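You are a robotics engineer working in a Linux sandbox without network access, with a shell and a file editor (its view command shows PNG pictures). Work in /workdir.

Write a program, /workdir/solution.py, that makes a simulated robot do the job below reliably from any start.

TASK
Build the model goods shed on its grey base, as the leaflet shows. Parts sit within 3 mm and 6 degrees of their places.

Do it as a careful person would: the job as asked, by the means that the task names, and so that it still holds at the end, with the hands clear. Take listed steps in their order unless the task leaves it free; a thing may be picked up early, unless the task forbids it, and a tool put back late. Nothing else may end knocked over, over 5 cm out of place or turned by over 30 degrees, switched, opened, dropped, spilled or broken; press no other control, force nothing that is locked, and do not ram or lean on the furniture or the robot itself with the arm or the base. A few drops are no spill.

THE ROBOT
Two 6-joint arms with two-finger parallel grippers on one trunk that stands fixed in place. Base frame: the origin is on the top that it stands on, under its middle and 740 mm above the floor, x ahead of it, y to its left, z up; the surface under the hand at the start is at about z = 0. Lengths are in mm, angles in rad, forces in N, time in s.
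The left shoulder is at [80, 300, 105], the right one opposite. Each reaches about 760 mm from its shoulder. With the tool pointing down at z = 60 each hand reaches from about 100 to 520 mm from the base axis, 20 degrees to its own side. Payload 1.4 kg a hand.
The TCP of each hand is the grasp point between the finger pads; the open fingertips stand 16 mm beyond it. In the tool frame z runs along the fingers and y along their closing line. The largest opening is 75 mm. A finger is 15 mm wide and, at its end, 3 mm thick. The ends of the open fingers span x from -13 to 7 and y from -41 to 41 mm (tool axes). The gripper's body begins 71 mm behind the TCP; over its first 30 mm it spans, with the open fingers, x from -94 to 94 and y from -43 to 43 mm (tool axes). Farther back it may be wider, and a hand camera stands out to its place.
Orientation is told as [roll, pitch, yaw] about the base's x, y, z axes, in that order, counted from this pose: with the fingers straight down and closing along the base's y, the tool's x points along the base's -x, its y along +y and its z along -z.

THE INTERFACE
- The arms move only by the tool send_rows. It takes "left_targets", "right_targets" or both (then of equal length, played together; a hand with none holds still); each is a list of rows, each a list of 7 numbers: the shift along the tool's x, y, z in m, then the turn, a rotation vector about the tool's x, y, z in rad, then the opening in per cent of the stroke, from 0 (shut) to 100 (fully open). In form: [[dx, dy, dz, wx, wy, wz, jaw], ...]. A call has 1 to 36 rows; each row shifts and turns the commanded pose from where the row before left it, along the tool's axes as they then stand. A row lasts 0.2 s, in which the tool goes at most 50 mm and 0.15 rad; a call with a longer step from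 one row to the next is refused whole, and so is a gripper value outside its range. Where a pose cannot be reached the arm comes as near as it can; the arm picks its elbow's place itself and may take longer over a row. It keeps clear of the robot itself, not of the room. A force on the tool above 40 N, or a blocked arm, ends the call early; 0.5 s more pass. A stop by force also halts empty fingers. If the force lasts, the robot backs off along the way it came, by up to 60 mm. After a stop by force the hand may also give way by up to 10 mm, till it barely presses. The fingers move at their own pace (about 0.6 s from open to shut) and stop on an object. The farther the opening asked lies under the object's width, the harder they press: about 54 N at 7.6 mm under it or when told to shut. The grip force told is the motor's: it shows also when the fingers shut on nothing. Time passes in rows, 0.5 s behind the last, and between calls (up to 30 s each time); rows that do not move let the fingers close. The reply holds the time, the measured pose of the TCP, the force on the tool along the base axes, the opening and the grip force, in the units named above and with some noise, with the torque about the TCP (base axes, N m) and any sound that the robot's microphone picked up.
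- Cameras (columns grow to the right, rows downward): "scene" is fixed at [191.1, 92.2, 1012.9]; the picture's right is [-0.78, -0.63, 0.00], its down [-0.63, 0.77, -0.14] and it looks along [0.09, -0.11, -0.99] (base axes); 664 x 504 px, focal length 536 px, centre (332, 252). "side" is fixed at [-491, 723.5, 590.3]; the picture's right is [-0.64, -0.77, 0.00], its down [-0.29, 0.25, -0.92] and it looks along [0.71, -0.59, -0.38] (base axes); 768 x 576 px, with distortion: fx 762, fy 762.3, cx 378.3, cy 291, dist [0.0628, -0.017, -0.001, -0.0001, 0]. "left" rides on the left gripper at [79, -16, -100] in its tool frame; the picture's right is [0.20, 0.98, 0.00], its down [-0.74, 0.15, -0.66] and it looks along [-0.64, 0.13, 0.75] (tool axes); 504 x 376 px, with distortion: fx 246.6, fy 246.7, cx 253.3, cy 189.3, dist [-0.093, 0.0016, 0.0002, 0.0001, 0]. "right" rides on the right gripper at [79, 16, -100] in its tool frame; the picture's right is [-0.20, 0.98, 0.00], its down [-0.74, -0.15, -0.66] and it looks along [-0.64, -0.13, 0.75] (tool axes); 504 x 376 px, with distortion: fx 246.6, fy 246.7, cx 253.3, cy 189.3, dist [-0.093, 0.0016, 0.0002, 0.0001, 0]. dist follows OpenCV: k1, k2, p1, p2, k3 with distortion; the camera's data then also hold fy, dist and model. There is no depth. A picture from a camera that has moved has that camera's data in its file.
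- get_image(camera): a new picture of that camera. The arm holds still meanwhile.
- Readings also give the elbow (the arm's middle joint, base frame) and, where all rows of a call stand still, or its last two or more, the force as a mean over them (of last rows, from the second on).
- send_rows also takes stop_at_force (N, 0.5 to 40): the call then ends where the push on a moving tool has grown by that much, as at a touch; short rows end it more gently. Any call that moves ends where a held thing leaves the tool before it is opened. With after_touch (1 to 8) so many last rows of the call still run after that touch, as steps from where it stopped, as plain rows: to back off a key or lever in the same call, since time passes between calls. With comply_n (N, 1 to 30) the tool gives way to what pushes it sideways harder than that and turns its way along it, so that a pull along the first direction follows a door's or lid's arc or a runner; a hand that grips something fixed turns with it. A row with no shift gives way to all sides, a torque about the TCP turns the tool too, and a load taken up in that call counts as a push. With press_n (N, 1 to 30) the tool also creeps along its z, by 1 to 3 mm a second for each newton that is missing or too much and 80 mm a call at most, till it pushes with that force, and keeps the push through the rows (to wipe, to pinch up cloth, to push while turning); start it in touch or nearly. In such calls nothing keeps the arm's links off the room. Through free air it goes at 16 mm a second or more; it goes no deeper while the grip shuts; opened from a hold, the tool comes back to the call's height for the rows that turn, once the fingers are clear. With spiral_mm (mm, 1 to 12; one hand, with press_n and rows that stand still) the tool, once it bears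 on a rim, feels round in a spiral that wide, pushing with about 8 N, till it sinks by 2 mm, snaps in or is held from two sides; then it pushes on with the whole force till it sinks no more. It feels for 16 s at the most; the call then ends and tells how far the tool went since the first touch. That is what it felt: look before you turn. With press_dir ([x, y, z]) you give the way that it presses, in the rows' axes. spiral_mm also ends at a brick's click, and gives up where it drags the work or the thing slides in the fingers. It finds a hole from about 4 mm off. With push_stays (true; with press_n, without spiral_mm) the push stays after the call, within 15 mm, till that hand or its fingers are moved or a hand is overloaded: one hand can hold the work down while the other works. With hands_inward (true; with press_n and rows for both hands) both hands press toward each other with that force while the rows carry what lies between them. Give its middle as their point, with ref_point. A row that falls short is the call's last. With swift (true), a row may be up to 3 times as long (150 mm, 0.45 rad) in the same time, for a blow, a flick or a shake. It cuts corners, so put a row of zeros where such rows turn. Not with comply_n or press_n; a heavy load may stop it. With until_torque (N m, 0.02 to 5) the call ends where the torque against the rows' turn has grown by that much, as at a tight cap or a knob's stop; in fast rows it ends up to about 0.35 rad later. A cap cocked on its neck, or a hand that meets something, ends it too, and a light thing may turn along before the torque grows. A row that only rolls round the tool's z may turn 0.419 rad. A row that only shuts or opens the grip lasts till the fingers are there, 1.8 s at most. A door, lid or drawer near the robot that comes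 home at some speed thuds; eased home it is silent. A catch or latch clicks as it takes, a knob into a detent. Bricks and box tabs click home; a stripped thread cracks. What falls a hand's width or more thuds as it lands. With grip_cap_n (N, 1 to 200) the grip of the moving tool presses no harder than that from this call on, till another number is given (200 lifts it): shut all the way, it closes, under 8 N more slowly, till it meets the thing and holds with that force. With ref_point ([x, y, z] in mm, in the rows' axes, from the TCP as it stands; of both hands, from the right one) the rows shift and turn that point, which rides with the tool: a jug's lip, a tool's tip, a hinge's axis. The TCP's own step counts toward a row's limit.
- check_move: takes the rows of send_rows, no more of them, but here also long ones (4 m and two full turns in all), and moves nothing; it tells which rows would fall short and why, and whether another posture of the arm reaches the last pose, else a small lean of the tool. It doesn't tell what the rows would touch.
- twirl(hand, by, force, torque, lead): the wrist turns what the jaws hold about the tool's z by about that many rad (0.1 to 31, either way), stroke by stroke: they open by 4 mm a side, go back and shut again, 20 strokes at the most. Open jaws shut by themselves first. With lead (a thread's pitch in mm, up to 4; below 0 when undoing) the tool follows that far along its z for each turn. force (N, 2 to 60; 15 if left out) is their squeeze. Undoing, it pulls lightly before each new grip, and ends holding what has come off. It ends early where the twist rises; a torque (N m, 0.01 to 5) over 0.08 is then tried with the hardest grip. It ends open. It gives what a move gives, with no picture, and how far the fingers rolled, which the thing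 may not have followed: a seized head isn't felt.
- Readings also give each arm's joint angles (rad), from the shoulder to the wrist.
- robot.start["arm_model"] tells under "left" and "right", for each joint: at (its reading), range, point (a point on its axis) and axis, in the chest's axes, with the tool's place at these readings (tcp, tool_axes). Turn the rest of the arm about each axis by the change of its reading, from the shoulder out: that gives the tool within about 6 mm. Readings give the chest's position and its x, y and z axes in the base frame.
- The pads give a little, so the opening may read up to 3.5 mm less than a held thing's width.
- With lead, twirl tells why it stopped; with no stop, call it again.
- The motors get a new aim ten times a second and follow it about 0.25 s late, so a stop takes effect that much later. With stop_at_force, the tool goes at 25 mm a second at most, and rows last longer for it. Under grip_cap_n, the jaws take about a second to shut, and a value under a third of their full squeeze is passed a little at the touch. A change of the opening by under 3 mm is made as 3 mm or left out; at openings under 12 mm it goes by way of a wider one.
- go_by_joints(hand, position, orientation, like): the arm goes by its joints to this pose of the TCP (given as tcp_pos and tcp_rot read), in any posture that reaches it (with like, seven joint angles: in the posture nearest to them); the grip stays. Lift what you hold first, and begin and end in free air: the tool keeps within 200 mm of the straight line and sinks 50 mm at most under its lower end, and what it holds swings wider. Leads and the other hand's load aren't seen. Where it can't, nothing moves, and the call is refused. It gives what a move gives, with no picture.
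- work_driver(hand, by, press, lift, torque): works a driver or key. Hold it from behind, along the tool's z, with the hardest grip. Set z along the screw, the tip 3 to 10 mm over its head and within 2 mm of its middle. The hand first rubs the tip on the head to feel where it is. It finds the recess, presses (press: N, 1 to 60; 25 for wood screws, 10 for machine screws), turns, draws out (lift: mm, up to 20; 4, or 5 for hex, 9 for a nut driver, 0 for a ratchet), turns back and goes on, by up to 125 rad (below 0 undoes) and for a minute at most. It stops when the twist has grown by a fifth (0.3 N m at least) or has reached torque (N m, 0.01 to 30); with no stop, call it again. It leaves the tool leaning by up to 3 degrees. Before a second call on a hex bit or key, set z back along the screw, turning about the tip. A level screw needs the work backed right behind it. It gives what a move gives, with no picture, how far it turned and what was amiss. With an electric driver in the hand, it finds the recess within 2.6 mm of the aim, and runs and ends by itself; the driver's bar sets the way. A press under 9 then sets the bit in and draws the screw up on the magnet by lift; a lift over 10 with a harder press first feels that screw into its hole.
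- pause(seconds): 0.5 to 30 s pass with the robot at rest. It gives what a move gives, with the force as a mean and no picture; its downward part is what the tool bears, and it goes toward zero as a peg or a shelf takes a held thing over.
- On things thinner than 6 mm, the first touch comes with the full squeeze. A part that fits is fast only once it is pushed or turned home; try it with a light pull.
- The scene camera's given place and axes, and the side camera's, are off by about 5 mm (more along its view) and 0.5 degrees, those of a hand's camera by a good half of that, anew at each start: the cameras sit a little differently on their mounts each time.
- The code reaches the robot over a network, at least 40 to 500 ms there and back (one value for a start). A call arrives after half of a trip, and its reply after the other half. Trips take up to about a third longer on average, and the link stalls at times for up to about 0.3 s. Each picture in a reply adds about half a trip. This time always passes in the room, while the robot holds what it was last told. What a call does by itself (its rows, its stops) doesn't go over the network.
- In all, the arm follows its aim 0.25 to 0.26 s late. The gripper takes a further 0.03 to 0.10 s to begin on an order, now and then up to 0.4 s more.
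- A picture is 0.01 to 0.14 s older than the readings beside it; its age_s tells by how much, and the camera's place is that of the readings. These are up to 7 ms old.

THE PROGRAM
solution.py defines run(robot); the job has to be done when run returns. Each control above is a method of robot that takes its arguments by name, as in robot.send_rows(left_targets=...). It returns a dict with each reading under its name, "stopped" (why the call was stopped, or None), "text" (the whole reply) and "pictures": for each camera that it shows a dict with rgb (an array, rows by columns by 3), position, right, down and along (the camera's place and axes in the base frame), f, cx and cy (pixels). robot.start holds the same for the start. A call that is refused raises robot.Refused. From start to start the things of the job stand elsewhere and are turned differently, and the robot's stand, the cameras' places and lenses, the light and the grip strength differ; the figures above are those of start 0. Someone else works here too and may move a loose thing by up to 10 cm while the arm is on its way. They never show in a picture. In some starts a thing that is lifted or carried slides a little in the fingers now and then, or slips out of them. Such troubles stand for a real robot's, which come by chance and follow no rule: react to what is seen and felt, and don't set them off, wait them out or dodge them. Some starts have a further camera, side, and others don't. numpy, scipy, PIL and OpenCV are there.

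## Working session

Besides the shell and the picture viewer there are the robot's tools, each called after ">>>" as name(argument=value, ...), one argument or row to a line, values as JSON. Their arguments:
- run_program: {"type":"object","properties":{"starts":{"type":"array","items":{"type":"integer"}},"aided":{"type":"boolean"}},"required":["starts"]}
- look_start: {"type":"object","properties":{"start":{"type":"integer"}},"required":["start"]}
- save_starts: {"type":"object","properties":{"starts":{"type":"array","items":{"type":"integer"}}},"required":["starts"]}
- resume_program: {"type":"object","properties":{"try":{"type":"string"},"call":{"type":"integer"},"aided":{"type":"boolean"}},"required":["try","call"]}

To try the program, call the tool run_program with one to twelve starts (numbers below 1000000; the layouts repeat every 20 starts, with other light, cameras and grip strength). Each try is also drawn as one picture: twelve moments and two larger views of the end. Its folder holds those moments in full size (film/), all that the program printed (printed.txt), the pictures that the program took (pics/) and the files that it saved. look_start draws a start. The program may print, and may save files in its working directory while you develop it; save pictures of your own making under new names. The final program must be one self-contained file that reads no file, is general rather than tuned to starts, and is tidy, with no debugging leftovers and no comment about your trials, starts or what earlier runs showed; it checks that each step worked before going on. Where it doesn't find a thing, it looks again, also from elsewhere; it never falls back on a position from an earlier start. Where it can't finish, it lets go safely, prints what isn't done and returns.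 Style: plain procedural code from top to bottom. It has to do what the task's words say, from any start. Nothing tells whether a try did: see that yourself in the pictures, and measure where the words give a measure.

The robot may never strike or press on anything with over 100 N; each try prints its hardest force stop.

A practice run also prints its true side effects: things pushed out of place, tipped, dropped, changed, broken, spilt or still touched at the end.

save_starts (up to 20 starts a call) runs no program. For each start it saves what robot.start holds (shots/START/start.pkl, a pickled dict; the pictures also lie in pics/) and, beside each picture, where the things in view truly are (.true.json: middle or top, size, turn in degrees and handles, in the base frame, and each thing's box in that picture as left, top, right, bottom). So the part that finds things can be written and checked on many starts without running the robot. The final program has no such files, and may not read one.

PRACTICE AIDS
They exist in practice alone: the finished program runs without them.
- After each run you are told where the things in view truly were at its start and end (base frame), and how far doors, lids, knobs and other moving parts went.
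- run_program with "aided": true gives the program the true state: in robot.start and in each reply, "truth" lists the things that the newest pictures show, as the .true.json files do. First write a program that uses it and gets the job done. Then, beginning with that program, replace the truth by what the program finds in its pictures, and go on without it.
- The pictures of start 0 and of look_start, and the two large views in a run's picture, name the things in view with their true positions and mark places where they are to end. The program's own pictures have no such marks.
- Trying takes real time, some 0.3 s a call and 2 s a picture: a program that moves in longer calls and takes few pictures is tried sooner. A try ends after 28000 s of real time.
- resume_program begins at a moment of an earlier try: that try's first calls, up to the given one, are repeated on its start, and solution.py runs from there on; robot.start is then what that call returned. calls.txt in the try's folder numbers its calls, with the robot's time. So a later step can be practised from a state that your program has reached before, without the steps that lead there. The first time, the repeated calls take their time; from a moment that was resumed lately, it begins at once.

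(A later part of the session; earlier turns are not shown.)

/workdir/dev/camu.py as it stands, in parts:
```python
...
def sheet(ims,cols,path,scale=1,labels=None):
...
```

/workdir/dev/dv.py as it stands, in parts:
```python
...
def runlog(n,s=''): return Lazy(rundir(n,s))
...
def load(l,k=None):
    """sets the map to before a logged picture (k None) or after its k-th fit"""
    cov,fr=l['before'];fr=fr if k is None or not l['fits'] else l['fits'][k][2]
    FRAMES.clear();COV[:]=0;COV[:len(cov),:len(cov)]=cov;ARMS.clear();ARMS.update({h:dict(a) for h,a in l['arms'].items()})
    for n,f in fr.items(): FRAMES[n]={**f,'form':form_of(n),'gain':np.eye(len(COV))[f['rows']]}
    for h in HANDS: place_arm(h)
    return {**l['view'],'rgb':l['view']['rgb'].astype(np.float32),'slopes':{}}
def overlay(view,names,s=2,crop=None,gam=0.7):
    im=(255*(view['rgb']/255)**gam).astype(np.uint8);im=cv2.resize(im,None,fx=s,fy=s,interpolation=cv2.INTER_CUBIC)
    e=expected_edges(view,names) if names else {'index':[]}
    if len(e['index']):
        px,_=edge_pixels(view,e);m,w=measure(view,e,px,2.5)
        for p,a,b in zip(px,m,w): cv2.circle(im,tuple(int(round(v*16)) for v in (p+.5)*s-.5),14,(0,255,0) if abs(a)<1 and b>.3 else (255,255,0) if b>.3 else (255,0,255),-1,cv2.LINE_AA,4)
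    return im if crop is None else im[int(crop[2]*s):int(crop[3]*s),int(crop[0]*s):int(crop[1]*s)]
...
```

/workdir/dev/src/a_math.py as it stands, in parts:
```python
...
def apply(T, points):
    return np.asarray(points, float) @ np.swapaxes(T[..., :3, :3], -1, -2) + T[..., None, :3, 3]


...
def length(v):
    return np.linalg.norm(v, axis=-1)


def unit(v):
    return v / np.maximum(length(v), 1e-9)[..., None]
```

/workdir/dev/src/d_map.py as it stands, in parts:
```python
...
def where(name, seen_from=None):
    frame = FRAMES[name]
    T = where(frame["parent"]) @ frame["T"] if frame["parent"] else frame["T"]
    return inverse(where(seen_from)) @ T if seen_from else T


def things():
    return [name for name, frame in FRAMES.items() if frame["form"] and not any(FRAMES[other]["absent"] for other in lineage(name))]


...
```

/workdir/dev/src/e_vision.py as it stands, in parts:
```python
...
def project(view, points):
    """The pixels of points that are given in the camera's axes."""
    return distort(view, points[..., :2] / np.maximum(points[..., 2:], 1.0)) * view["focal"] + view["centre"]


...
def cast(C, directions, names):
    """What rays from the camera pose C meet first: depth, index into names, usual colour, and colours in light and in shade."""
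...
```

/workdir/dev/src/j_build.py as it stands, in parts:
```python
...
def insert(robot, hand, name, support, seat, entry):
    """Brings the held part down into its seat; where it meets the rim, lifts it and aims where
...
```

```bash
cd /workdir/dev; cat dv.py main_dev.py sm.sh res.py build.sh ed.py
```

```text
"""dev harness: the core plus logging, aided map, overlays"""
import glob,pickle,json,sys,time,os
sys.path.insert(0,'/workdir/dev')
for _f in sorted(glob.glob('/workdir/dev/src/[a-z]_*.py')): exec(compile(open(_f).read(),_f,'exec'))
from camu import sheet,start
np.set_printoptions(precision=2,suppress=True,linewidth=200)
KIND={'goods shed base':'base','grooved timber post':'post','door panel':'door','window panel':'window','plain brick panel':'plain','plastered partition':'partition','brick gable':'gable','ridge beam':'beam','slate roof':'roof'}
def truth_of(s): return json.load(open(f'/workdir/shots/{s%20}/pics/000_scene.true.json'))['things']
def aided_map(truth,leaf=((470,257),(507,-143))):
    x,y=truth[1]['centre'][0]+25,truth[1]['centre'][1]-48
    put('mat',at(x+98,y+225),spread(3,3,.1,.01,.01,.1),form=FORMS['mat'])
    put('post rack',at(x,y),spread(.5,.5,.1,.02,.02,.2),form=FORMS['post rack']);put('wall rack',at(x+45,y+450),spread(2,2,.1,.02,.02,.2),form=FORMS['wall rack'])
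    n={}
    for t in truth:
        k=KIND[t['name']];n[k]=n.get(k,0)+1;name=f'{k} {n[k]}' if k in('post','window','gable') else k
        put(name,at(*t['centre'][:2],t['foot_top_z'][0],t['yaw']*DEG),spread(.7,.7,.1,.05,.05,.6) if k in('base','roof','beam') else spread(.6,.6,.1,.2,.2,.6),form=FORMS[k])
    A,B=np.array(leaf,float);u=unit(B-A);m=np.array([-u[1],u[0]])
    FIXTURES['leaflet']=[solid([(*(p+m*d),z) for p in(A-5*u,B+5*u) for d,z in((0,0),(150,262),(250,0))],'lead')['planes']]
LOG=[];_picture=picture;_fit=fit;T0=time.time()
def picture(robot,hand):
    dump();v=_picture(robot,hand);LOG.append(dict(view={**v,'rgb':v['rgb'].astype(np.uint8),'slopes':{}},hand=hand,arms={h:dict(a) for h,a in ARMS.items()},before=small(remember()),fits=[]));v['n']=len(LOG)-1;return v
def small(m): return m[0].astype(np.float32)[:6*len(m[1]),:6*len(m[1])].copy(),{n:{k:v for k,v in f.items() if k not in('form','gain')} for n,f in m[1].items()}
def fit(view,names):
    t=time.time();r=_fit(view,names)
    if 'n' in view and LOG[view['n']]: LOG[view['n']]['fits'].append((names,r,small(remember())[1]))
    say('  fit',view.get('n'),{k:(int(c),round(float(s),2)) for k,(c,s) in r.items() if c},f'{time.time()-t:.1f}s');return r
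OUT=[]
def say(*a):
    OUT.append(' '.join(str(x) for x in a))
    if os.path.basename(os.getcwd())=='dev': print(OUT[-1])
    else: open('say.txt','a').write(f'[{time.time()-T0:.0f}] '+OUT[-1]+'\n')
def dump():
    os.makedirs('L',exist_ok=True)
    for i,l in enumerate(LOG):
        if l is not None: pickle.dump(l,open(f'L/{i:03d}.pkl','wb'))
        if i<len(LOG)-1: LOG[i]=None
class Lazy:
    def __init__(s,d): s.f=sorted(glob.glob(d+'/L/*.pkl'))
    def __len__(s): return len(s.f)
    def __getitem__(s,i): return pickle.load(open(s.f[i],'rb'))
def rundir(n,s=''): return sorted(glob.glob(f'/workdir/runs/{n:03d}_*{s}'))[0]
def runlog(n,s=''): return Lazy(rundir(n,s))
def form_of(n): return FINGERS[int(n.split()[-1])] if 'finger' in n else FORMS.get(kind_of(n))
def load(l,k=None):
    """sets the map to before a logged picture (k None) or after its k-th fit"""
    cov,fr=l['before'];fr=fr if k is None or not l['fits'] else l['fits'][k][2]
    FRAMES.clear();COV[:]=0;COV[:len(cov),:len(cov)]=cov;ARMS.clear();ARMS.update({h:dict(a) for h,a in l['arms'].items()})
    for n,f in fr.items(): FRAMES[n]={**f,'form':form_of(n),'gain':np.eye(len(COV))[f['rows']]}
    for h in HANDS: place_arm(h)
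    return {**l['view'],'rgb':l['view']['rgb'].astype(np.float32),'slopes':{}}
def overlay(view,names,s=2,crop=None,gam=0.7):
    im=(255*(view['rgb']/255)**gam).astype(np.uint8);im=cv2.resize(im,None,fx=s,fy=s,interpolation=cv2.INTER_CUBIC)
    e=expected_edges(view,names) if names else {'index':[]}
    if len(e['index']):
        px,_=edge_pixels(view,e);m,w=measure(view,e,px,2.5)
        for p,a,b in zip(px,m,w): cv2.circle(im,tuple(int(round(v*16)) for v in (p+.5)*s-.5),14,(0,255,0) if abs(a)<1 and b>.3 else (255,255,0) if b>.3 else (255,0,255),-1,cv2.LINE_AA,4)
    return im if crop is None else im[int(crop[2]*s):int(crop[3]*s),int(crop[0]*s):int(crop[1]*s)]
def show(n,idx,s=1.5,cols=3,crop=(52,452,0,260),names=None,k=-1,st='',out='a'):
    L=runlog(n,st) if isinstance(n,int) else n;ims=[]
    for i in idx:
        v=load(L[i],k);ims.append(overlay(v,[x for x in things() if 'finger' not in x or L[i]['hand'] in x] if names is None else names,s,crop))
    sheet(ims,cols,f'/workdir/v/{out}.png',1,list(idx))
def rect(view,T,ax,ra,rb,off,s=8,gam=0.6,grid=10):
    """view of the plane of thing pose T (camera axes) spanned by axes ax=(a,b); b is up"""
    a=np.arange(ra[0],ra[1],1/s);b=np.arange(rb[1],rb[0],-1/s);A,B=np.meshgrid(a,b);P=np.full((A.size,3),float(off));P[:,ax[0]]=A.ravel();P[:,ax[1]]=B.ravel()
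    m=project(view,apply(T,P)).astype(np.float32).reshape(*A.shape,2)
    im=(255*(np.clip(cv2.remap(view['rgb'],m[...,0],m[...,1],cv2.INTER_CUBIC),0,255)/255.)**gam).astype(np.uint8)
    for x in range(-200,201,grid):
        for y in range(-200,201,grid): cv2.circle(im,(int((x-ra[0])*s),int((rb[1]-y)*s)),2 if x==0 or y==0 else 1,(0,255,255),-1)
    return im
def six(x): return np.r_[x[:3],x[3:]/DEG].round(2)
def begin(robot,layout):
    enter_arms(robot.start);enter_fixtures(robot.start['pictures']['scene']['position']);aided_map(truth_of(layout))
    for h in HANDS:
        confirm(make_view(h+' camera',robot.start['pictures'][h]),[f'{h} finger -1',f'{h} finger 1'],0.3);set_aim(robot,h)
        say(h,'mount',six(offset(ARMS[h]['mount'],FRAMES[h+' camera']['T'])))
def report(layout):
    tr={KIND[t['name']]:t for t in truth_of(layout)};P=np.array(truth_of(layout)[1]['centre'][:2])+(25,-48)
    d=where('post rack')[:2,3]-P
    say('rack off',d.round(1),round(yaw_of(where('post rack'))/DEG,1),'wall',(where('wall rack','post rack')[:2,3]).round(1),'mat',where('mat','post rack')[:2,3].round(1),'leaflet',(where('leaflet')[:2,3]-where('mat')[:2,3]).round())
    W=at(*P)@inverse(where('post rack'))
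    for n in('base','roof','beam'):
        T=W@where(n);say(' ',n,FRAMES[n]['sure'],(T[:2,3]-tr[n]['centre'][:2]).round(1),round(T[2,3],1),round((yaw_of(T)/DEG-tr[n]['yaw']+180)%360-180,1))
    say(' ',*[f"{n} {FRAMES[n]['sure']} {(W@where(n))[:3,3].round()} {yaw_of(where(n))/DEG:.0f}" for n in('chimney','barrel','vent','pot')])
def layout_here(): return int(os.getcwd().split('start')[-1])%20
def wrap(name,show=lambda r:r):
    f=globals()[name]
    def g(*a,**k):
        t=time.time();r=f(*a,**k);say(name,*[x for x in a if isinstance(x,str)],'->',show(r),f'{time.time()-t:.1f}s');return r
    globals()[name]=g
wrap('seek');wrap('spot');wrap('inspect');wrap('locate');wrap('pass_through');wrap('route',lambda r:r is not None);wrap('viewpoint',lambda r:r and r[0])
def checkpoint(robot,tag):
    """state for resume_program: the number of the last call is in calls.txt at this clock"""
    r=robot.pause(seconds=0.5);say('CHECKPOINT',tag,'clock',r['clock'])
    [v.update(slopes={},rgb=None) for v in LENSES.values()];pickle.dump((remember()[0],{n:{k:v for k,v in f.items() if k not in('form',)} for n,f in FRAMES.items()},ARMS,FIXTURES,LENSES),open(f'ck_{tag}.pkl','wb'))
def restore(path):
    cov,fr,arms,fx,ln=pickle.load(open(path,'rb'));LENSES.update(ln);FRAMES.clear();COV[:]=cov;ARMS.clear();ARMS.update(arms);FIXTURES.clear();FIXTURES.update(fx)
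    for n,f in fr.items(): FRAMES[n]={**f,'form':form_of(n)}
wrap('take');wrap('insert');wrap('build_step');wrap('plan_move',lambda r:r is not None)
import sys; sys.path.insert(0,'/workdir/dev')
from dv import *
import dv
RESUME=None
class Stop(Exception): pass
def halt(robot):
    say('NOTE halted');raise Stop
def run(robot):
  try:
    k0=0
    if RESUME: restore(RESUME[0]);k0=RESUME[1]
    else:
      survey(robot)
      for name in ("post rack","wall rack","base","roof","beam","chimney","barrel","vent","pot"): locate(robot,name)
      report(layout_here())
    dv.sweep=halt
    for k,name in list(enumerate(STEPS))[k0:]:
        checkpoint(robot,k)
        if not build_step(robot,name): break
    overview(robot)
  except Stop: pass
  finally: dump()
#!/bin/bash
for d in /workdir/runs/$1*; do echo "== $d $(tail -1 $d/say.txt | cut -c1-8)"; grep -e TAPS $d/say.txt | sed 's/.*TAPS //; s/ \([0-9]*\)$/:\1/' | tr '\n' ',' ; echo; grep -e 'False' -e 'NOTE' $d/say.txt | cut -c1-130 | head -${2:-14}; tail -2 $d/printed.txt 2>/dev/null; done
"""python res.py RUN K [START]: sets solution.py to resume there and prints the call"""
import sys,glob,re
d=sorted(glob.glob(f'/workdir/runs/{int(sys.argv[1]):03d}_*'+(sys.argv[3] if len(sys.argv)>3 else '')))[0];k=sys.argv[2]
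clock=re.findall(rf'CHECKPOINT {k} clock ([\d.]+)',open(d+'/say.txt').read())[-1]
calls=[l.split() for l in open(d+'/calls.txt') if 'pause' in l];c=min(calls,key=lambda l:abs(float(l[1])-float(clock)))
s=open('/workdir/solution.py').read();open('/workdir/solution.py','w').write(re.sub(r'RESUME=.*',f"RESUME=('{d}/ck_{k}.pkl',{k})",s,count=1));print(d,c,clock)
#!/bin/bash
cat /workdir/dev/src/[a-z]_*.py > /workdir/dev/core.py
def sub(f,a,b,n=1):
    f=f if '/' in f else '/workdir/dev/src/'+f
    s=open(f).read(); assert a in s,(f,a); open(f,'w').write(s.replace(a,b) if n==0 else s.replace(a,b,n))
```

```bash
cd /workdir/runs/024_start161; ls | head -40; ls L | wc -l; n=$(grep -n "STEP pot" say.txt | head -1 | cut -d: -f1); tail -n +$n say.txt | grep -v "fit " | cut -c1-170 | head -70
```

```text
L
calls.txt
ck_0.pkl
ck_1.pkl
ck_10.pkl
ck_11.pkl
ck_12.pkl
ck_13.pkl
ck_14.pkl
ck_15.pkl
ck_16.pkl
ck_17.pkl
ck_18.pkl
ck_2.pkl
ck_3.pkl
ck_4.pkl
ck_5.pkl
ck_6.pkl
ck_7.pkl
ck_8.pkl
ck_9.pkl
film
film.png
pics
printed.txt
say.txt
solution.py
222
[857] STEP pot right 0.47 tilt 20 [ 2.36 -1.98 27.46] chimney [ 0.   0.  33.3]
[857] plan_move pot -> True 0.2s
[857] route right -> True 0.1s
[859] pass_through right -> True 2.3s
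[860]   approach 23 [-2.7  -1.08 -3.43  0.16  0.27  0.03] [0.3  0.3  0.4  0.16 0.14 1.88]
[862]   approach 23 [-0.39 -0.25 -0.36 -0.58 -0.04 -0.11] [0.29 0.29 0.39 0.15 0.13 1.84]
[862]   approach 0 [ 7.31 -0.04 20.88 -0.58 -0.04 -0.11] [0.29 0.29 0.39 0.15 0.13 1.84]
[865]   approach 0 [-1.26  0.28 -1.61  0.44 -0.1   0.26] [0.28 0.26 0.37 0.15 0.14 1.83]
[867]   approach 0 [ 1.26  0.28  0.18 -0.14  0.16  0.32] [0.28 0.26 0.36 0.15 0.14 1.8 ]
[869]   opening 12.0 13.3
[869]   grip [ 1.62  0.01 -0.1  -0.    0.24  0.01] [0.52 0.15 0.57 0.3  0.26 0.4 ]
[872] take right pot -> True 15.3s
[872] route right -> True 0.0s
[875] pass_through right -> True 3.1s
[876]   NOTE slid [0.42 0.58 0.57 0.58 0.61] [-0.2  -0.1   2.77  0.16 -7.18 -0.05]
[876]   seen True [-5.3   4.54 36.27  4.79  5.42 -0.01] [0.64 0.65 0.94] grip [ 1.45 -0.09  2.66  0.16 -6.93 -0.05]
[879]   NOTE slid [0.56 0.53 0.54 0.57 0.12] [-0.16 -0.05  0.59  0.01 -0.93  0.01]
[880]   seen True [-2.37  0.71 13.81  0.81  1.03 -0.14] [0.76 0.74 1.19] grip [ 1.22 -0.14  3.22  0.16 -7.87 -0.04]
[883]   lowered, by readings [ 1.01 -2.02  5.74  0.34  0.12  0.13] [0. 0.]
[884]   grip shares [0.48 0.4  0.37 0.28 0.07] [ 0.18 -0.   -0.54 -0.01 -0.06  0.01]
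[885]   seen True [ 1.28 -2.41  6.12  0.42  0.08 -0.02] [0.7  0.69 1.07] grip [ 1.47 -0.14  2.71  0.15 -7.93 -0.03]
[890]   NOTE slid [0.57 0.52 0.53 0.58 0.18] [-0.19  0.03  0.58  0.03 -0.1  -0.01]
[890]   seen True [-1.62  1.62 13.36  0.5   0.13  0.18] [0.77 0.75 1.25] grip [ 1.21 -0.12  3.26  0.19 -8.03 -0.04]
[894]   lowered, by readings [ 0.1  -1.43  5.3   0.24  0.22  0.07] [0. 0.]
[895]   NOTE slid [0.47 0.41 0.5  0.43 0.04] [ 0.13 -0.01 -0.25 -0.01 -0.73  0.02]
[895]   seen True [-0.91 -1.57  5.92  0.71  0.69  0.17] [1.49 1.31 1.32] grip [ 1.37 -0.12  3.04  0.17 -8.76 -0.03]
[899]   grip shares [0.62 0.49 0.51 0.47 0.04] [ 0.27  0.   -0.78 -0.    0.9   0.  ]
[900]   seen True [-1.68  6.32 14.89  1.2   0.04  0.15] [0.66 0.66 1.06] grip [ 1.75 -0.12  2.31  0.17 -7.86 -0.02]
[904]   lowered, by readings [-0.35 -0.35  5.92  0.72  0.4  -0.12] [0. 0.]
[905]   NOTE slid [0.46 0.39 0.5  0.45 0.08] [-0.1   0.02  0.54 -0.   -0.88  0.  ]
[905]   seen True [-0.96  0.34  5.58  1.31  1.02 -0.12] [1.51 1.34 1.32] grip [ 1.57 -0.1   2.83  0.17 -8.74 -0.02]
[910]   grip shares [0.51 0.48 0.44 0.4  0.11] [ 0.25 -0.01 -0.75  0.    1.26  0.  ]
[911]   seen True [-0.45  7.44 14.24  1.1  -0.41 -0.16] [0.71 0.69 1.1 ] grip [ 1.94 -0.1   2.12  0.18 -7.48 -0.02]
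[915]   lowered, by readings [-0.89 -1.27  6.5   0.5   0.25  0.32] [0. 0.]
[916]   NOTE slid [0.48 0.45 0.47 0.49 0.06] [-0.53  0.02  1.31  0.01 -1.06 -0.01]
[916]   seen True [-1.86 -0.34  5.44  1.22  1.02  0.37] [1.2  1.08 1.33] grip [ 1.25 -0.08  3.34  0.19 -8.53 -0.03]
[921]   grip shares [0.56 0.49 0.48 0.45 0.01] [ 0.1  -0.01 -0.65  0.01  1.42 -0.  ]
[922]   seen True [-2.11  7.84 13.75  0.87 -0.4  -0.05] [0.72 0.69 1.09] grip [ 1.45 -0.09  2.72  0.2  -7.11 -0.02]
[925]   lowered, by readings [-0.57 -1.87  6.06  0.13  0.45  0.17] [0. 0.]
[926]   NOTE slid [0.48 0.51 0.56 0.55 0.07] [ 0.01 -0.04  0.07 -0.   -0.15 -0.  ]
[927]   seen True [-1.4  -2.08  6.02  0.3   0.57  0.22] [1.33 1.18 1.23] grip [ 1.44 -0.13  2.8   0.2  -7.26 -0.03]
[932]   grip shares [0.6  0.49 0.56 0.56 0.04] [ 0.19 -0.   -0.53  0.01 -0.4  -0.  ]
[933]   seen True [ 1.03 -0.2  14.74  0.5   0.13  0.05] [0.66 0.64 1.04] grip [ 1.7  -0.13  2.3   0.22 -7.66 -0.03]
[936]   lowered, by readings [ 0.68 -1.07  6.12  0.4   0.12  0.  ] [0. 0.]
[937]   NOTE slid [0.45 0.39 0.48 0.39 0.  ] [-0.02  0.01  0.43 -0.01 -0.88  0.01]
[937]   seen True [ 0.88 -0.64  5.91  0.96  0.73 -0.06] [1.42 1.23 1.28] grip [ 1.62 -0.12  2.72  0.2  -8.55 -0.02]
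[941]   grip shares [0.52 0.45 0.44 0.43 0.02] [ 0.13 -0.   -0.57  0.    1.01  0.  ]
[942]   seen True [-1.11  6.72 14.29  1.03 -0.07 -0.  ] [0.65 0.63 1.  ] grip [ 1.84 -0.12  2.18  0.21 -7.54 -0.01]
[946]   lowered, by readings [-1.02 -1.88  6.26  0.43  0.1   0.12] [0. 0.]
[947]   grip shares [0.51 0.43 0.49 0.14 0.09] [-0.02 -0.    0.02 -0.01 -0.01  0.01]
[947]   seen True [-0.84 -1.76  6.42  0.46  0.16  0.16] [0.6  0.6  0.91] grip [ 1.81 -0.12  2.19  0.19 -7.54 -0.01]
[952]   grip shares [0.6  0.55 0.55 0.56 0.09] [ 0.06 -0.   -0.16  0.02 -0.13 -0.01]
[953]   seen True [-2.15 -1.31 13.13  0.13  0.51  0.19] [0.52 0.54 0.86] grip [ 1.9  -0.12  2.04  0.21 -7.67 -0.01]
[957]   lowered, by readings [ 0.7  -1.58  6.29  0.34  0.23 -0.06] [0. 0.]
[958]   NOTE slid [0.42 0.39 0.43 0.4  0.07] [-0.   -0.01  0.37 -0.01 -0.49  0.01]
[958]   seen True [-0.09 -1.33  6.25  0.69  0.6  -0.1 ] [1.39 1.22 1.19] grip [ 1.84 -0.14  2.41  0.2  -8.17 -0.  ]
[964]   grip shares [0.52 0.46 0.48 0.46 0.07] [ 0.06 -0.   -0.42 -0.01  0.57  0.01]
[964]   seen True [-0.24  5.04 13.58  0.79 -0.1  -0.17] [0.66 0.64 0.99] grip [ 1.96 -0.14  2.    0.18 -7.59  0.01]
[968]   lowered, by readings [-0.55 -0.26  6.11  0.54  0.16  0.01] [0. 0.]
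[969]   grip shares [0.52 0.45 0.49 0.49 0.09] [-0.02 -0.    0.02 -0.    0.02  0.  ]
[970]   seen True [-0.49  0.01  6.16  0.43  0.16  0.07] [0.6  0.6  0.88] grip [ 1.94 -0.14  2.02  0.18 -7.57  0.01]
[975]   NOTE slid [0.57 0.51 0.55 0.61 0.12] [-0.45 -0.01  1.17  0.03 -0.65 -0.01]
[976]   seen True [-1.65  1.24 12.63  0.7   0.6   0.21] [0.76 0.71 1.2 ] grip [ 1.34 -0.16  3.12  0.22 -8.22  0.  ]
[980]   lowered, by readings [ 1.49 -1.28  5.23  0.29 -0.23 -0.05] [0.25 0.  ]
[981]   grip shares [0.5  0.46 0.46 0.41 0.04] [ 0.29 -0.   -0.69 -0.01 -0.15  0.01]
[981]   seen True [ 1.5  -1.65  6.19  0.37 -0.1  -0.03] [0.66 0.64 1.02] grip [ 1.73 -0.16  2.48  0.2  -8.37  0.01]
[986]   grip shares [0.53 0.48 0.46 0.47 0.08] [ 0.17 -0.01 -0.34  0.    0.31  0.01]
[986]   seen True [-2.62  6.71 13.04  1.45  0.39 -0.02] [0.61 0.6  0.99] grip [ 1.95 -0.16  2.17  0.21 -8.07  0.01]
[991]   lowered, by readings [0.31 1.35 5.79 0.55 0.2  0.21] [0.25 0.  ]
[992]   NOTE slid [0.4  0.36 0.37 0.43 0.03] [-0.25  0.02  0.81 -0.   -1.02  0.  ]
```

```bash
cd /workdir/runs/024_start161; n=$(grep -n "STEP pot" say.txt | head -1 | cut -d: -f1); tail -n +$n say.txt | grep "fit " | awk '{print $3}' | uniq | tr '\n' ' '; ls /workdir/start0/pics /workdir/shots/1/pics
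```

```text
171 172 173 174 175 176 177 178 179 180 181 182 183 184 185 186 187 188 189 190 191 192 193 194 195 196 197 198 199 200 201 202 203 204 205 206 207 208 209 210 211 212 213 214 215 216 217 218 220 221 /workdir/shots/1/pics:
000_left.json
000_left.png
000_left.true.json
000_right.json
000_right.png
000_right.true.json
000_scene.json
000_scene.png
000_scene.true.json
000_side.json
000_side.png
000_side.true.json

/workdir/start0/pics:
000_left.json
000_left.png
000_right.json
000_right.png
000_scene.json
000_scene.png
000_side.json
000_side.png
```

```bash
cd /workdir/dev; cat > /tmp/s.py <<'E'
import sys; sys.path.insert(0,'/workdir/dev')
from dv import *
L=runlog(24,'161');ims=[];lab=[]
for i in (171,174,175,176,177,181):
    v=load(L[i],-1);p=project(v,apply(where('pot',v['camera']),[(0,0,5)]))[0]
    c=(max(p[0]-55,0),p[0]+55,max(p[1]-50,0),p[1]+60)
    ims+= [overlay(v,[],4,c),overlay(v,['pot','chimney','roof'],4,c)];lab+=[i,i]
sheet(ims,4,'/workdir/v/a.png',1,lab)
E
OMP_NUM_THREADS=1 python /tmp/s.py
```

```text
(no output)
```

View /workdir/v/a.png

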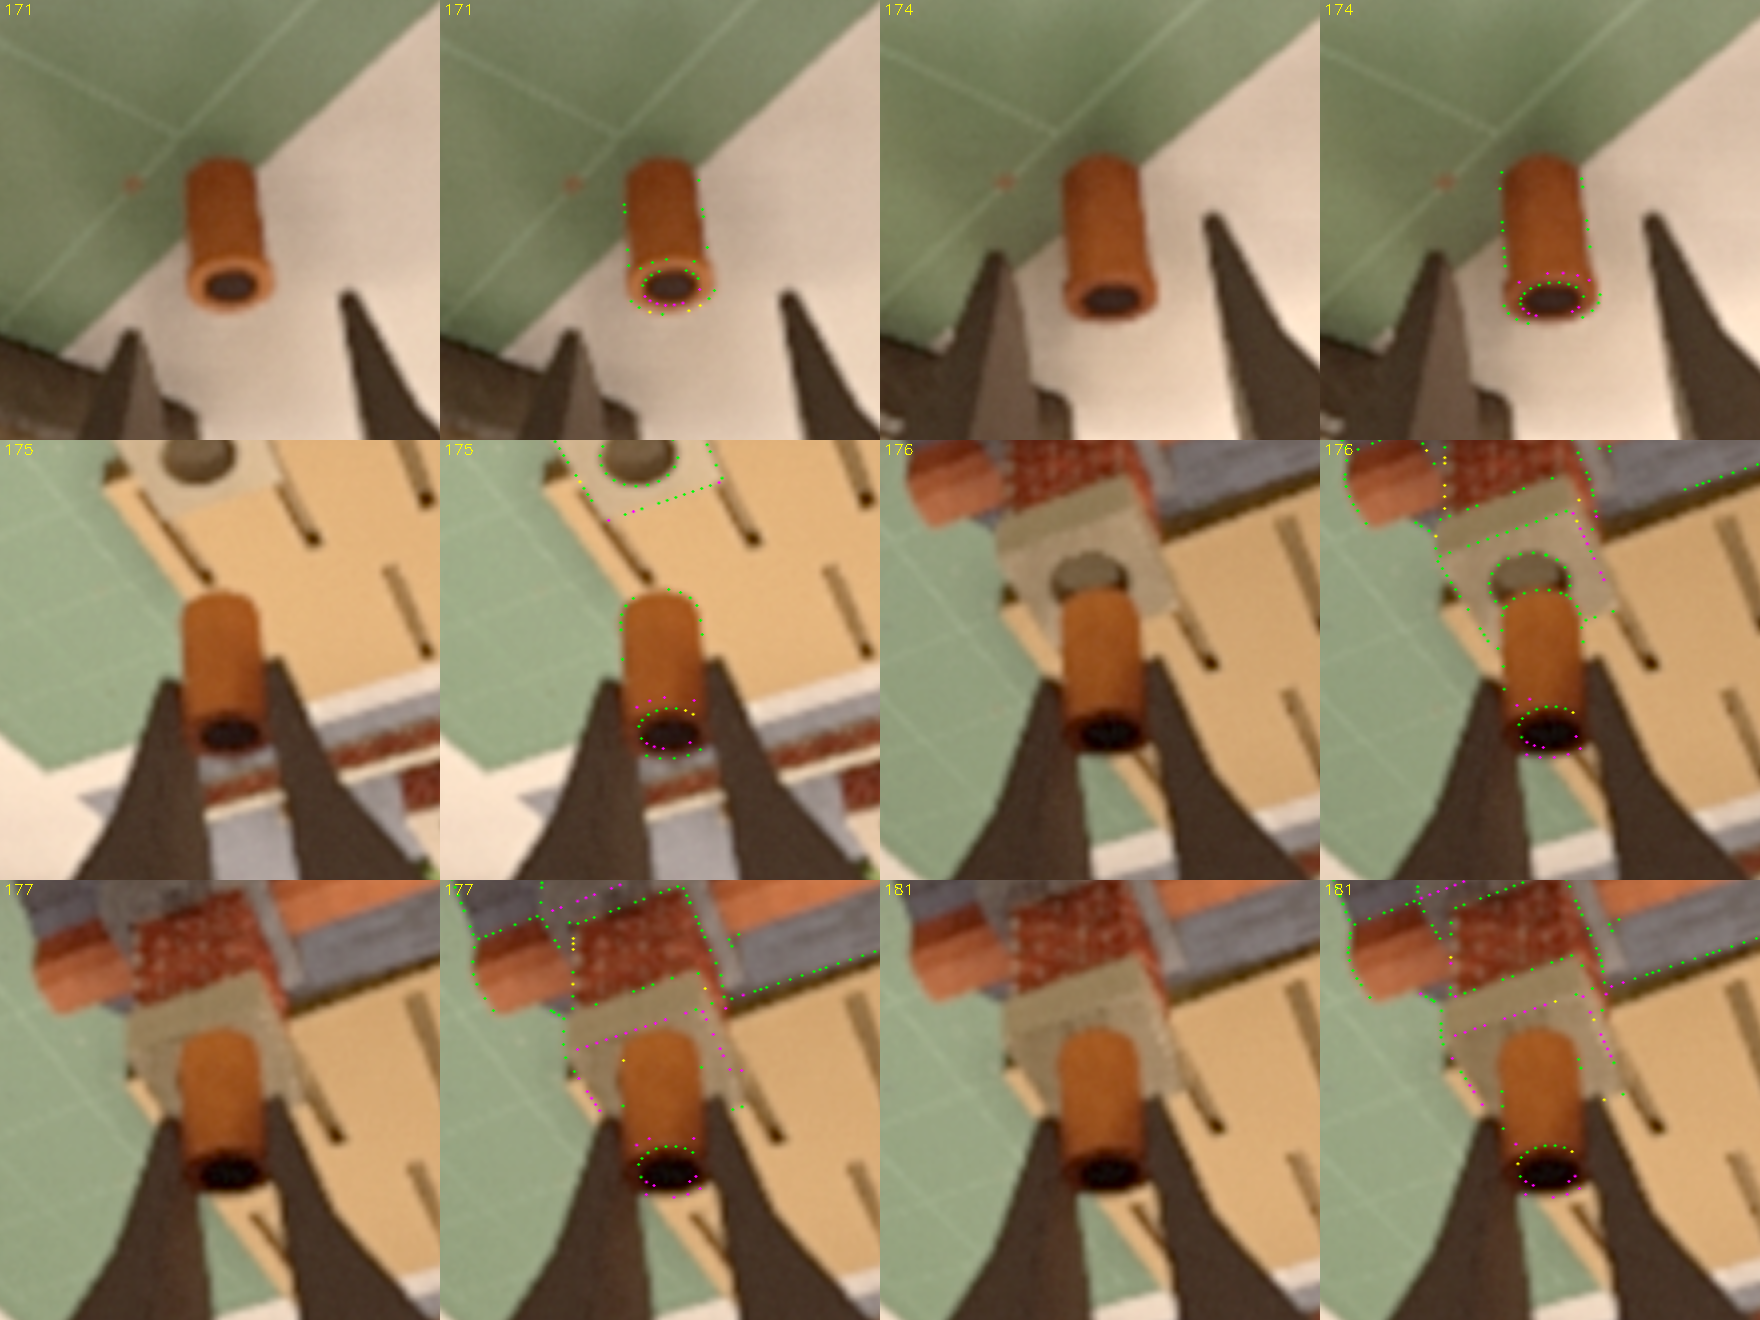

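```bash
cd /workdir/dev; cat > /tmp/s.py <<'E'
import sys; sys.path.insert(0,'/workdir/dev')
from dv import *
L=runlog(24,'161');ims=[];lab=[]
cand=[]
for i in range(len(L)):
    l=L[i]
    if l['hand']=='scene' or not l['fits']: continue
    v=load(l,-1)
    if 'chimney' not in FRAMES or not FRAMES['chimney']['sure']: continue
    T=where('chimney',v['camera']);P=apply(T,[(0,0,41.3)])[0];p=project(v,P[None])[0]
    if not((p>30).all() and (p<v['size']-30).all()) or P[2]>150 or P[2]<20: continue
    if cast(where(v['camera']),P[None]/P[2],things())[0][0]<P[2]-2: continue
    ang=np.arccos(-unit(P)@T[:3,2])/DEG;cand.append((i,round(length(P)),round(ang)))
print(cand)
for i,_,ang in sorted(cand,key=lambda c:c[1])[:12]:
    v=load(L[i],-1);T=where('chimney',v['camera']);p=project(v,apply(T,[(0,0,41.3)]))[0];s=10;x0,y0=int(p[0]-22),int(p[1]-22)
    im=cv2.resize((255*(v['rgb'][y0:y0+44,x0:x0+44]/255)**.8).astype(np.uint8),None,fx=s,fy=s,interpolation=cv2.INTER_CUBIC)
    a=np.arange(0,6.28,.2)
    for d,c in((0,(0,255,0)),(2,(255,255,0)),(4,(0,255,255)),(6,(255,0,255)),(8,(255,255,255))):
        for q in project(v,apply(T,np.c_[6.4*np.cos(a),6.4*np.sin(a),41.3-d+0*a])):
            if d==0 or q[1]>project(v,apply(T,[(0,0,41.3-d)]))[0][1]+2: cv2.circle(im,tuple(((q-(x0,y0)+.5)*s).astype(int).tolist()),1,c,-1)
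    ims.append(im);lab.append(f'{i} {ang}')
sheet(ims,4,'/workdir/v/a.png',1,lab)
E
OMP_NUM_THREADS=1 python /tmp/s.py
```

```text
[(145, 141, 58), (146, 144, 58), (147, 127, 72), (148, 128, 72), (160, 173, 59), (161, 166, 64), (166, 43, 70), (180, 154, 40), (182, 153, 40), (184, 152, 40), (188, 153, 41), (192, 154, 41), (196, 151, 41), (198, 149, 40), (200, 153, 41), (202, 153, 41)]
```

View /workdir/v/a.png

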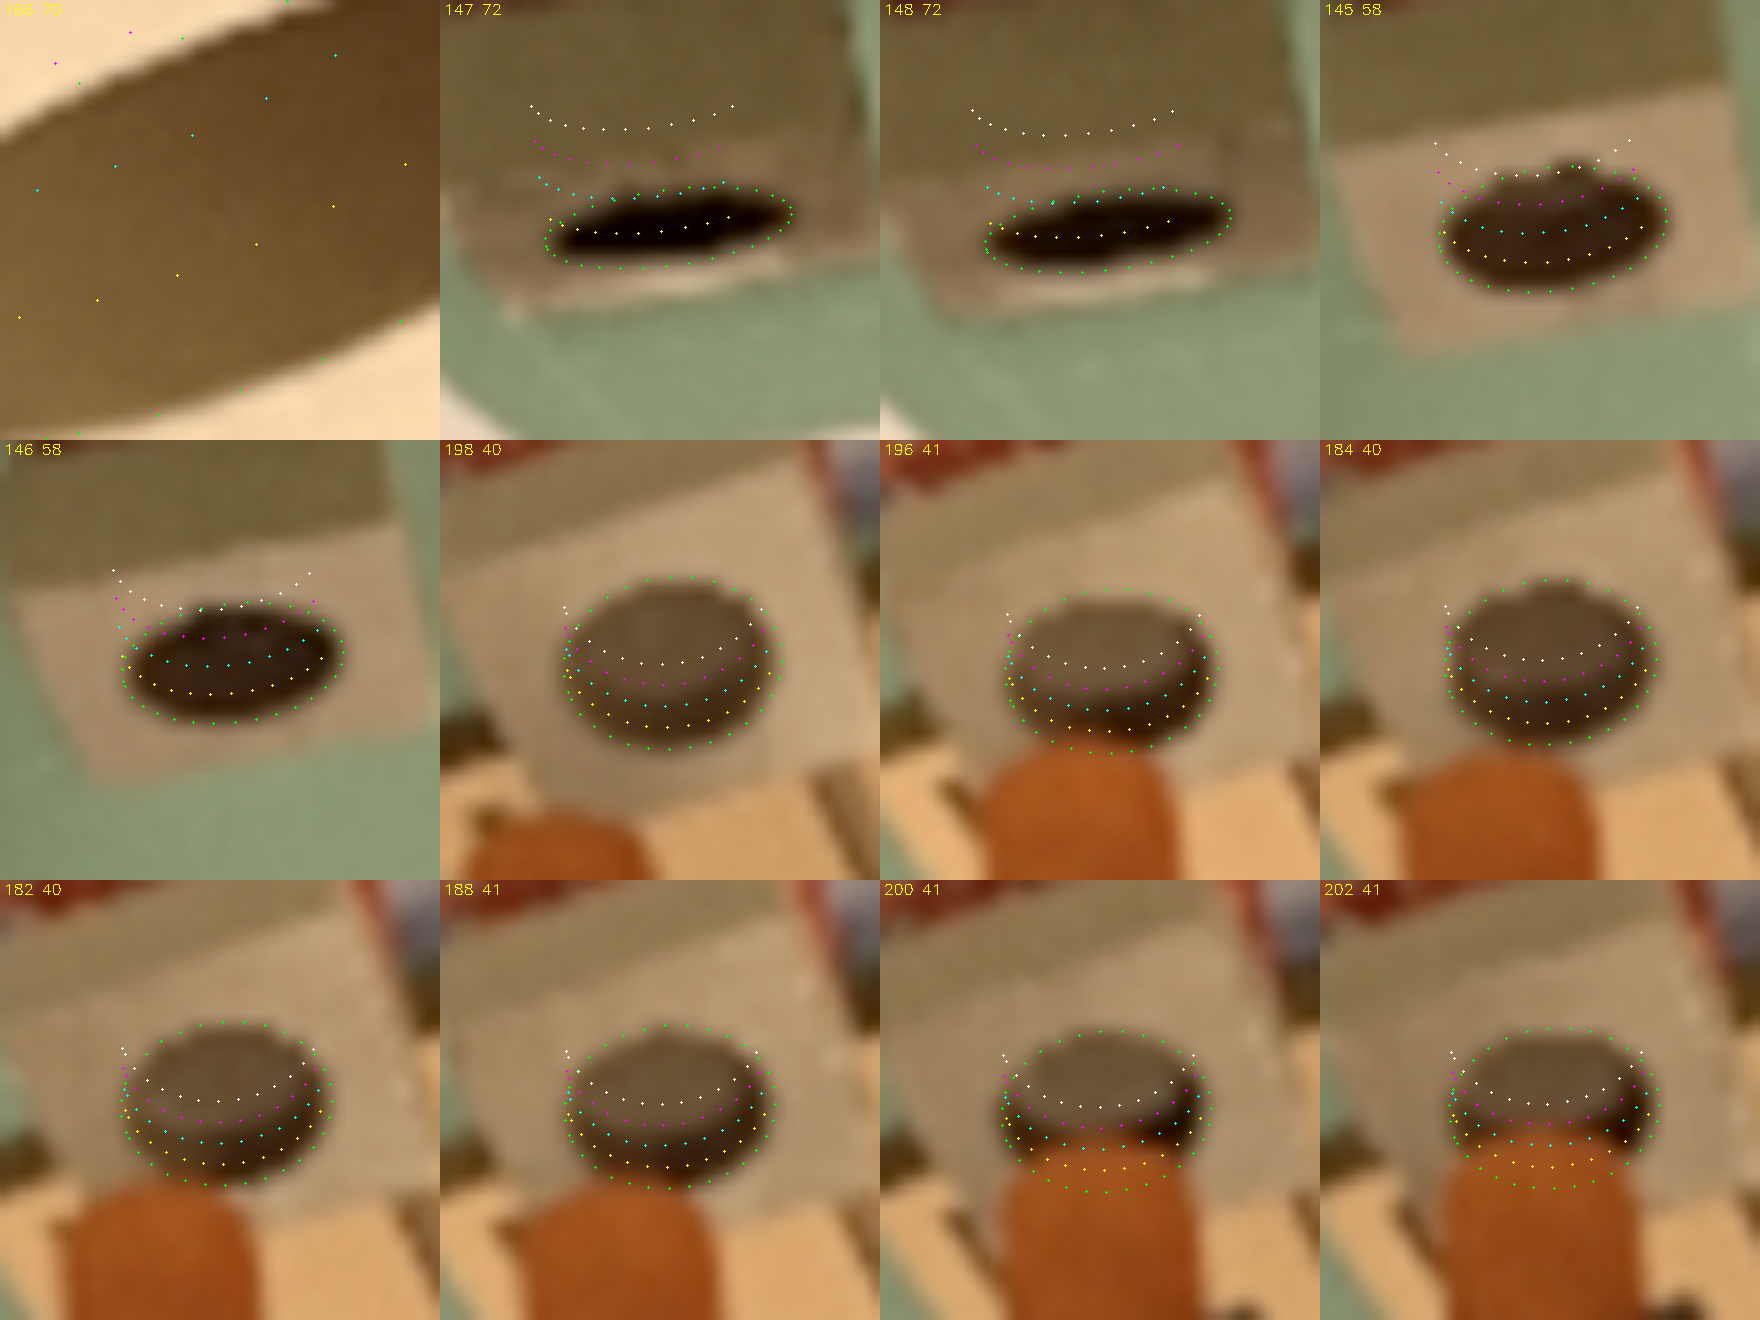

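```bash
cd /workdir/dev; cat > /tmp/s.py <<'E'
import sys; sys.path.insert(0,'/workdir/dev')
from dv import *
L=runlog(24,'161');ims=[];lab=[]
cand=[]
for i in range(len(L)):
    l=L[i]
    if l['hand']=='scene' or not l['fits']: continue
    v=load(l,-1)
    if 'pot' not in FRAMES or FRAMES['pot']['absent'] : continue
    T=where('pot',v['camera']);P=apply(T,[(0,0,11)])[0];p=project(v,P[None])[0]
    if not((p>35).all() and (p<v['size']-35).all()) or P[2]>200 or P[2]<20: continue
    if 175<i<203: continue
    ang=np.arccos(-unit(P)@T[:3,2])/DEG;cand.append((i,round(length(P)),round(ang),FRAMES['pot']['parent'],where('pot')[:3,3].round(1).tolist()))
for c in cand: print(c)
sel=[c for c in cand if c[0] in (17,18,19,20,21,171,172,174,175,203,205,207,209,210,211,212,213,214,215,216,217,218,220,221)][:20]
for i,_,ang,*_ in sel:
    v=load(L[i],-1);T=where('pot',v['camera']);p=project(v,apply(T,[(0,0,11)]))[0];s=6;x0,y0=int(p[0]-30),int(p[1]-30)
    im=cv2.resize((255*(v['rgb'][y0:y0+60,x0:x0+60]/255)**.8).astype(np.uint8),None,fx=s,fy=s,interpolation=cv2.INTER_CUBIC)
    a=np.arange(0,6.28,.25)
    for r,z,c in((6.1,0,(0,255,0)),(6.7,22,(255,255,0)),(4.4,22,(0,255,255))):
        for q in project(v,apply(T,np.c_[r*np.cos(a),r*np.sin(a),z+0*a])):
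            cv2.circle(im,tuple(((q-(x0,y0)+.5)*s).astype(int).tolist()),1,c,-1)
    ims.append(im);lab.append(f'{i} {ang}')
sheet(ims,5,'/workdir/v/a.png',1,lab)
E
OMP_NUM_THREADS=1 python /tmp/s.py
```

```text
(9, 163, 28, None, [231.7, -141.0, -0.1])
(15, 213, 44, None, [231.7, -141.0, 0.2])
(16, 210, 44, None, [231.7, -140.8, 0.2])
(17, 214, 44, None, [231.7, -140.7, 0.3])
(18, 204, 46, None, [231.7, -140.6, 0.3])
(19, 201, 47, None, [231.7, -140.5, 0.3])
(26, 247, 57, None, [232.0, -140.1, 0.2])
(41, 255, 45, None, [232.0, -140.3, 0.3])
(45, 253, 45, None, [232.2, -140.1, 0.2])
(117, 202, 39, None, [231.8, -140.3, 0.3])
(118, 221, 35, None, [231.8, -140.3, 0.3])
(143, 257, 35, None, [231.6, -140.2, 0.2])
(171, 155, 49, None, [232.1, -140.1, 0.2])
(172, 156, 48, None, [232.2, -140.1, 0.2])
(173, 142, 55, None, [232.3, -140.1, 0.2])
(174, 142, 54, None, [232.3, -140.1, 0.2])
(175, 145, 47, 'right grip', [338.9, -20.3, 188.2])
(203, 144, 45, 'right grip', [337.0, -27.3, 158.5])
(204, 143, 46, 'right grip', [173.2, 150.3, 41.0])
(205, 143, 46, 'right grip', [172.2, 143.8, 8.4])
(206, 143, 47, 'right grip', [175.5, 144.4, 0.7])
(207, 161, 38, None, [173.5, 143.8, -1.1])
(208, 159, 48, None, [172.8, 144.0, -0.3])
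(209, 155, 48, None, [172.6, 144.1, -0.1])
(210, 157, 47, None, [172.5, 144.1, -0.1])
(211, 143, 53, None, [172.4, 144.2, -0.1])
(212, 142, 54, None, [172.4, 144.2, -0.1])
(213, 146, 47, 'right grip', [342.7, -22.3, 186.2])
(214, 146, 47, 'right grip', [339.1, -25.2, 167.1])
(215, 149, 45, 'right grip', [340.7, -23.6, 154.7])
(216, 157, 40, 'chimney', [343.1, -24.0, 155.7])
(217, 166, 41, 'chimney', [343.4, -23.6, 155.3])
(218, 161, 45, 'chimney', [338.6, -23.2, 156.8])
```

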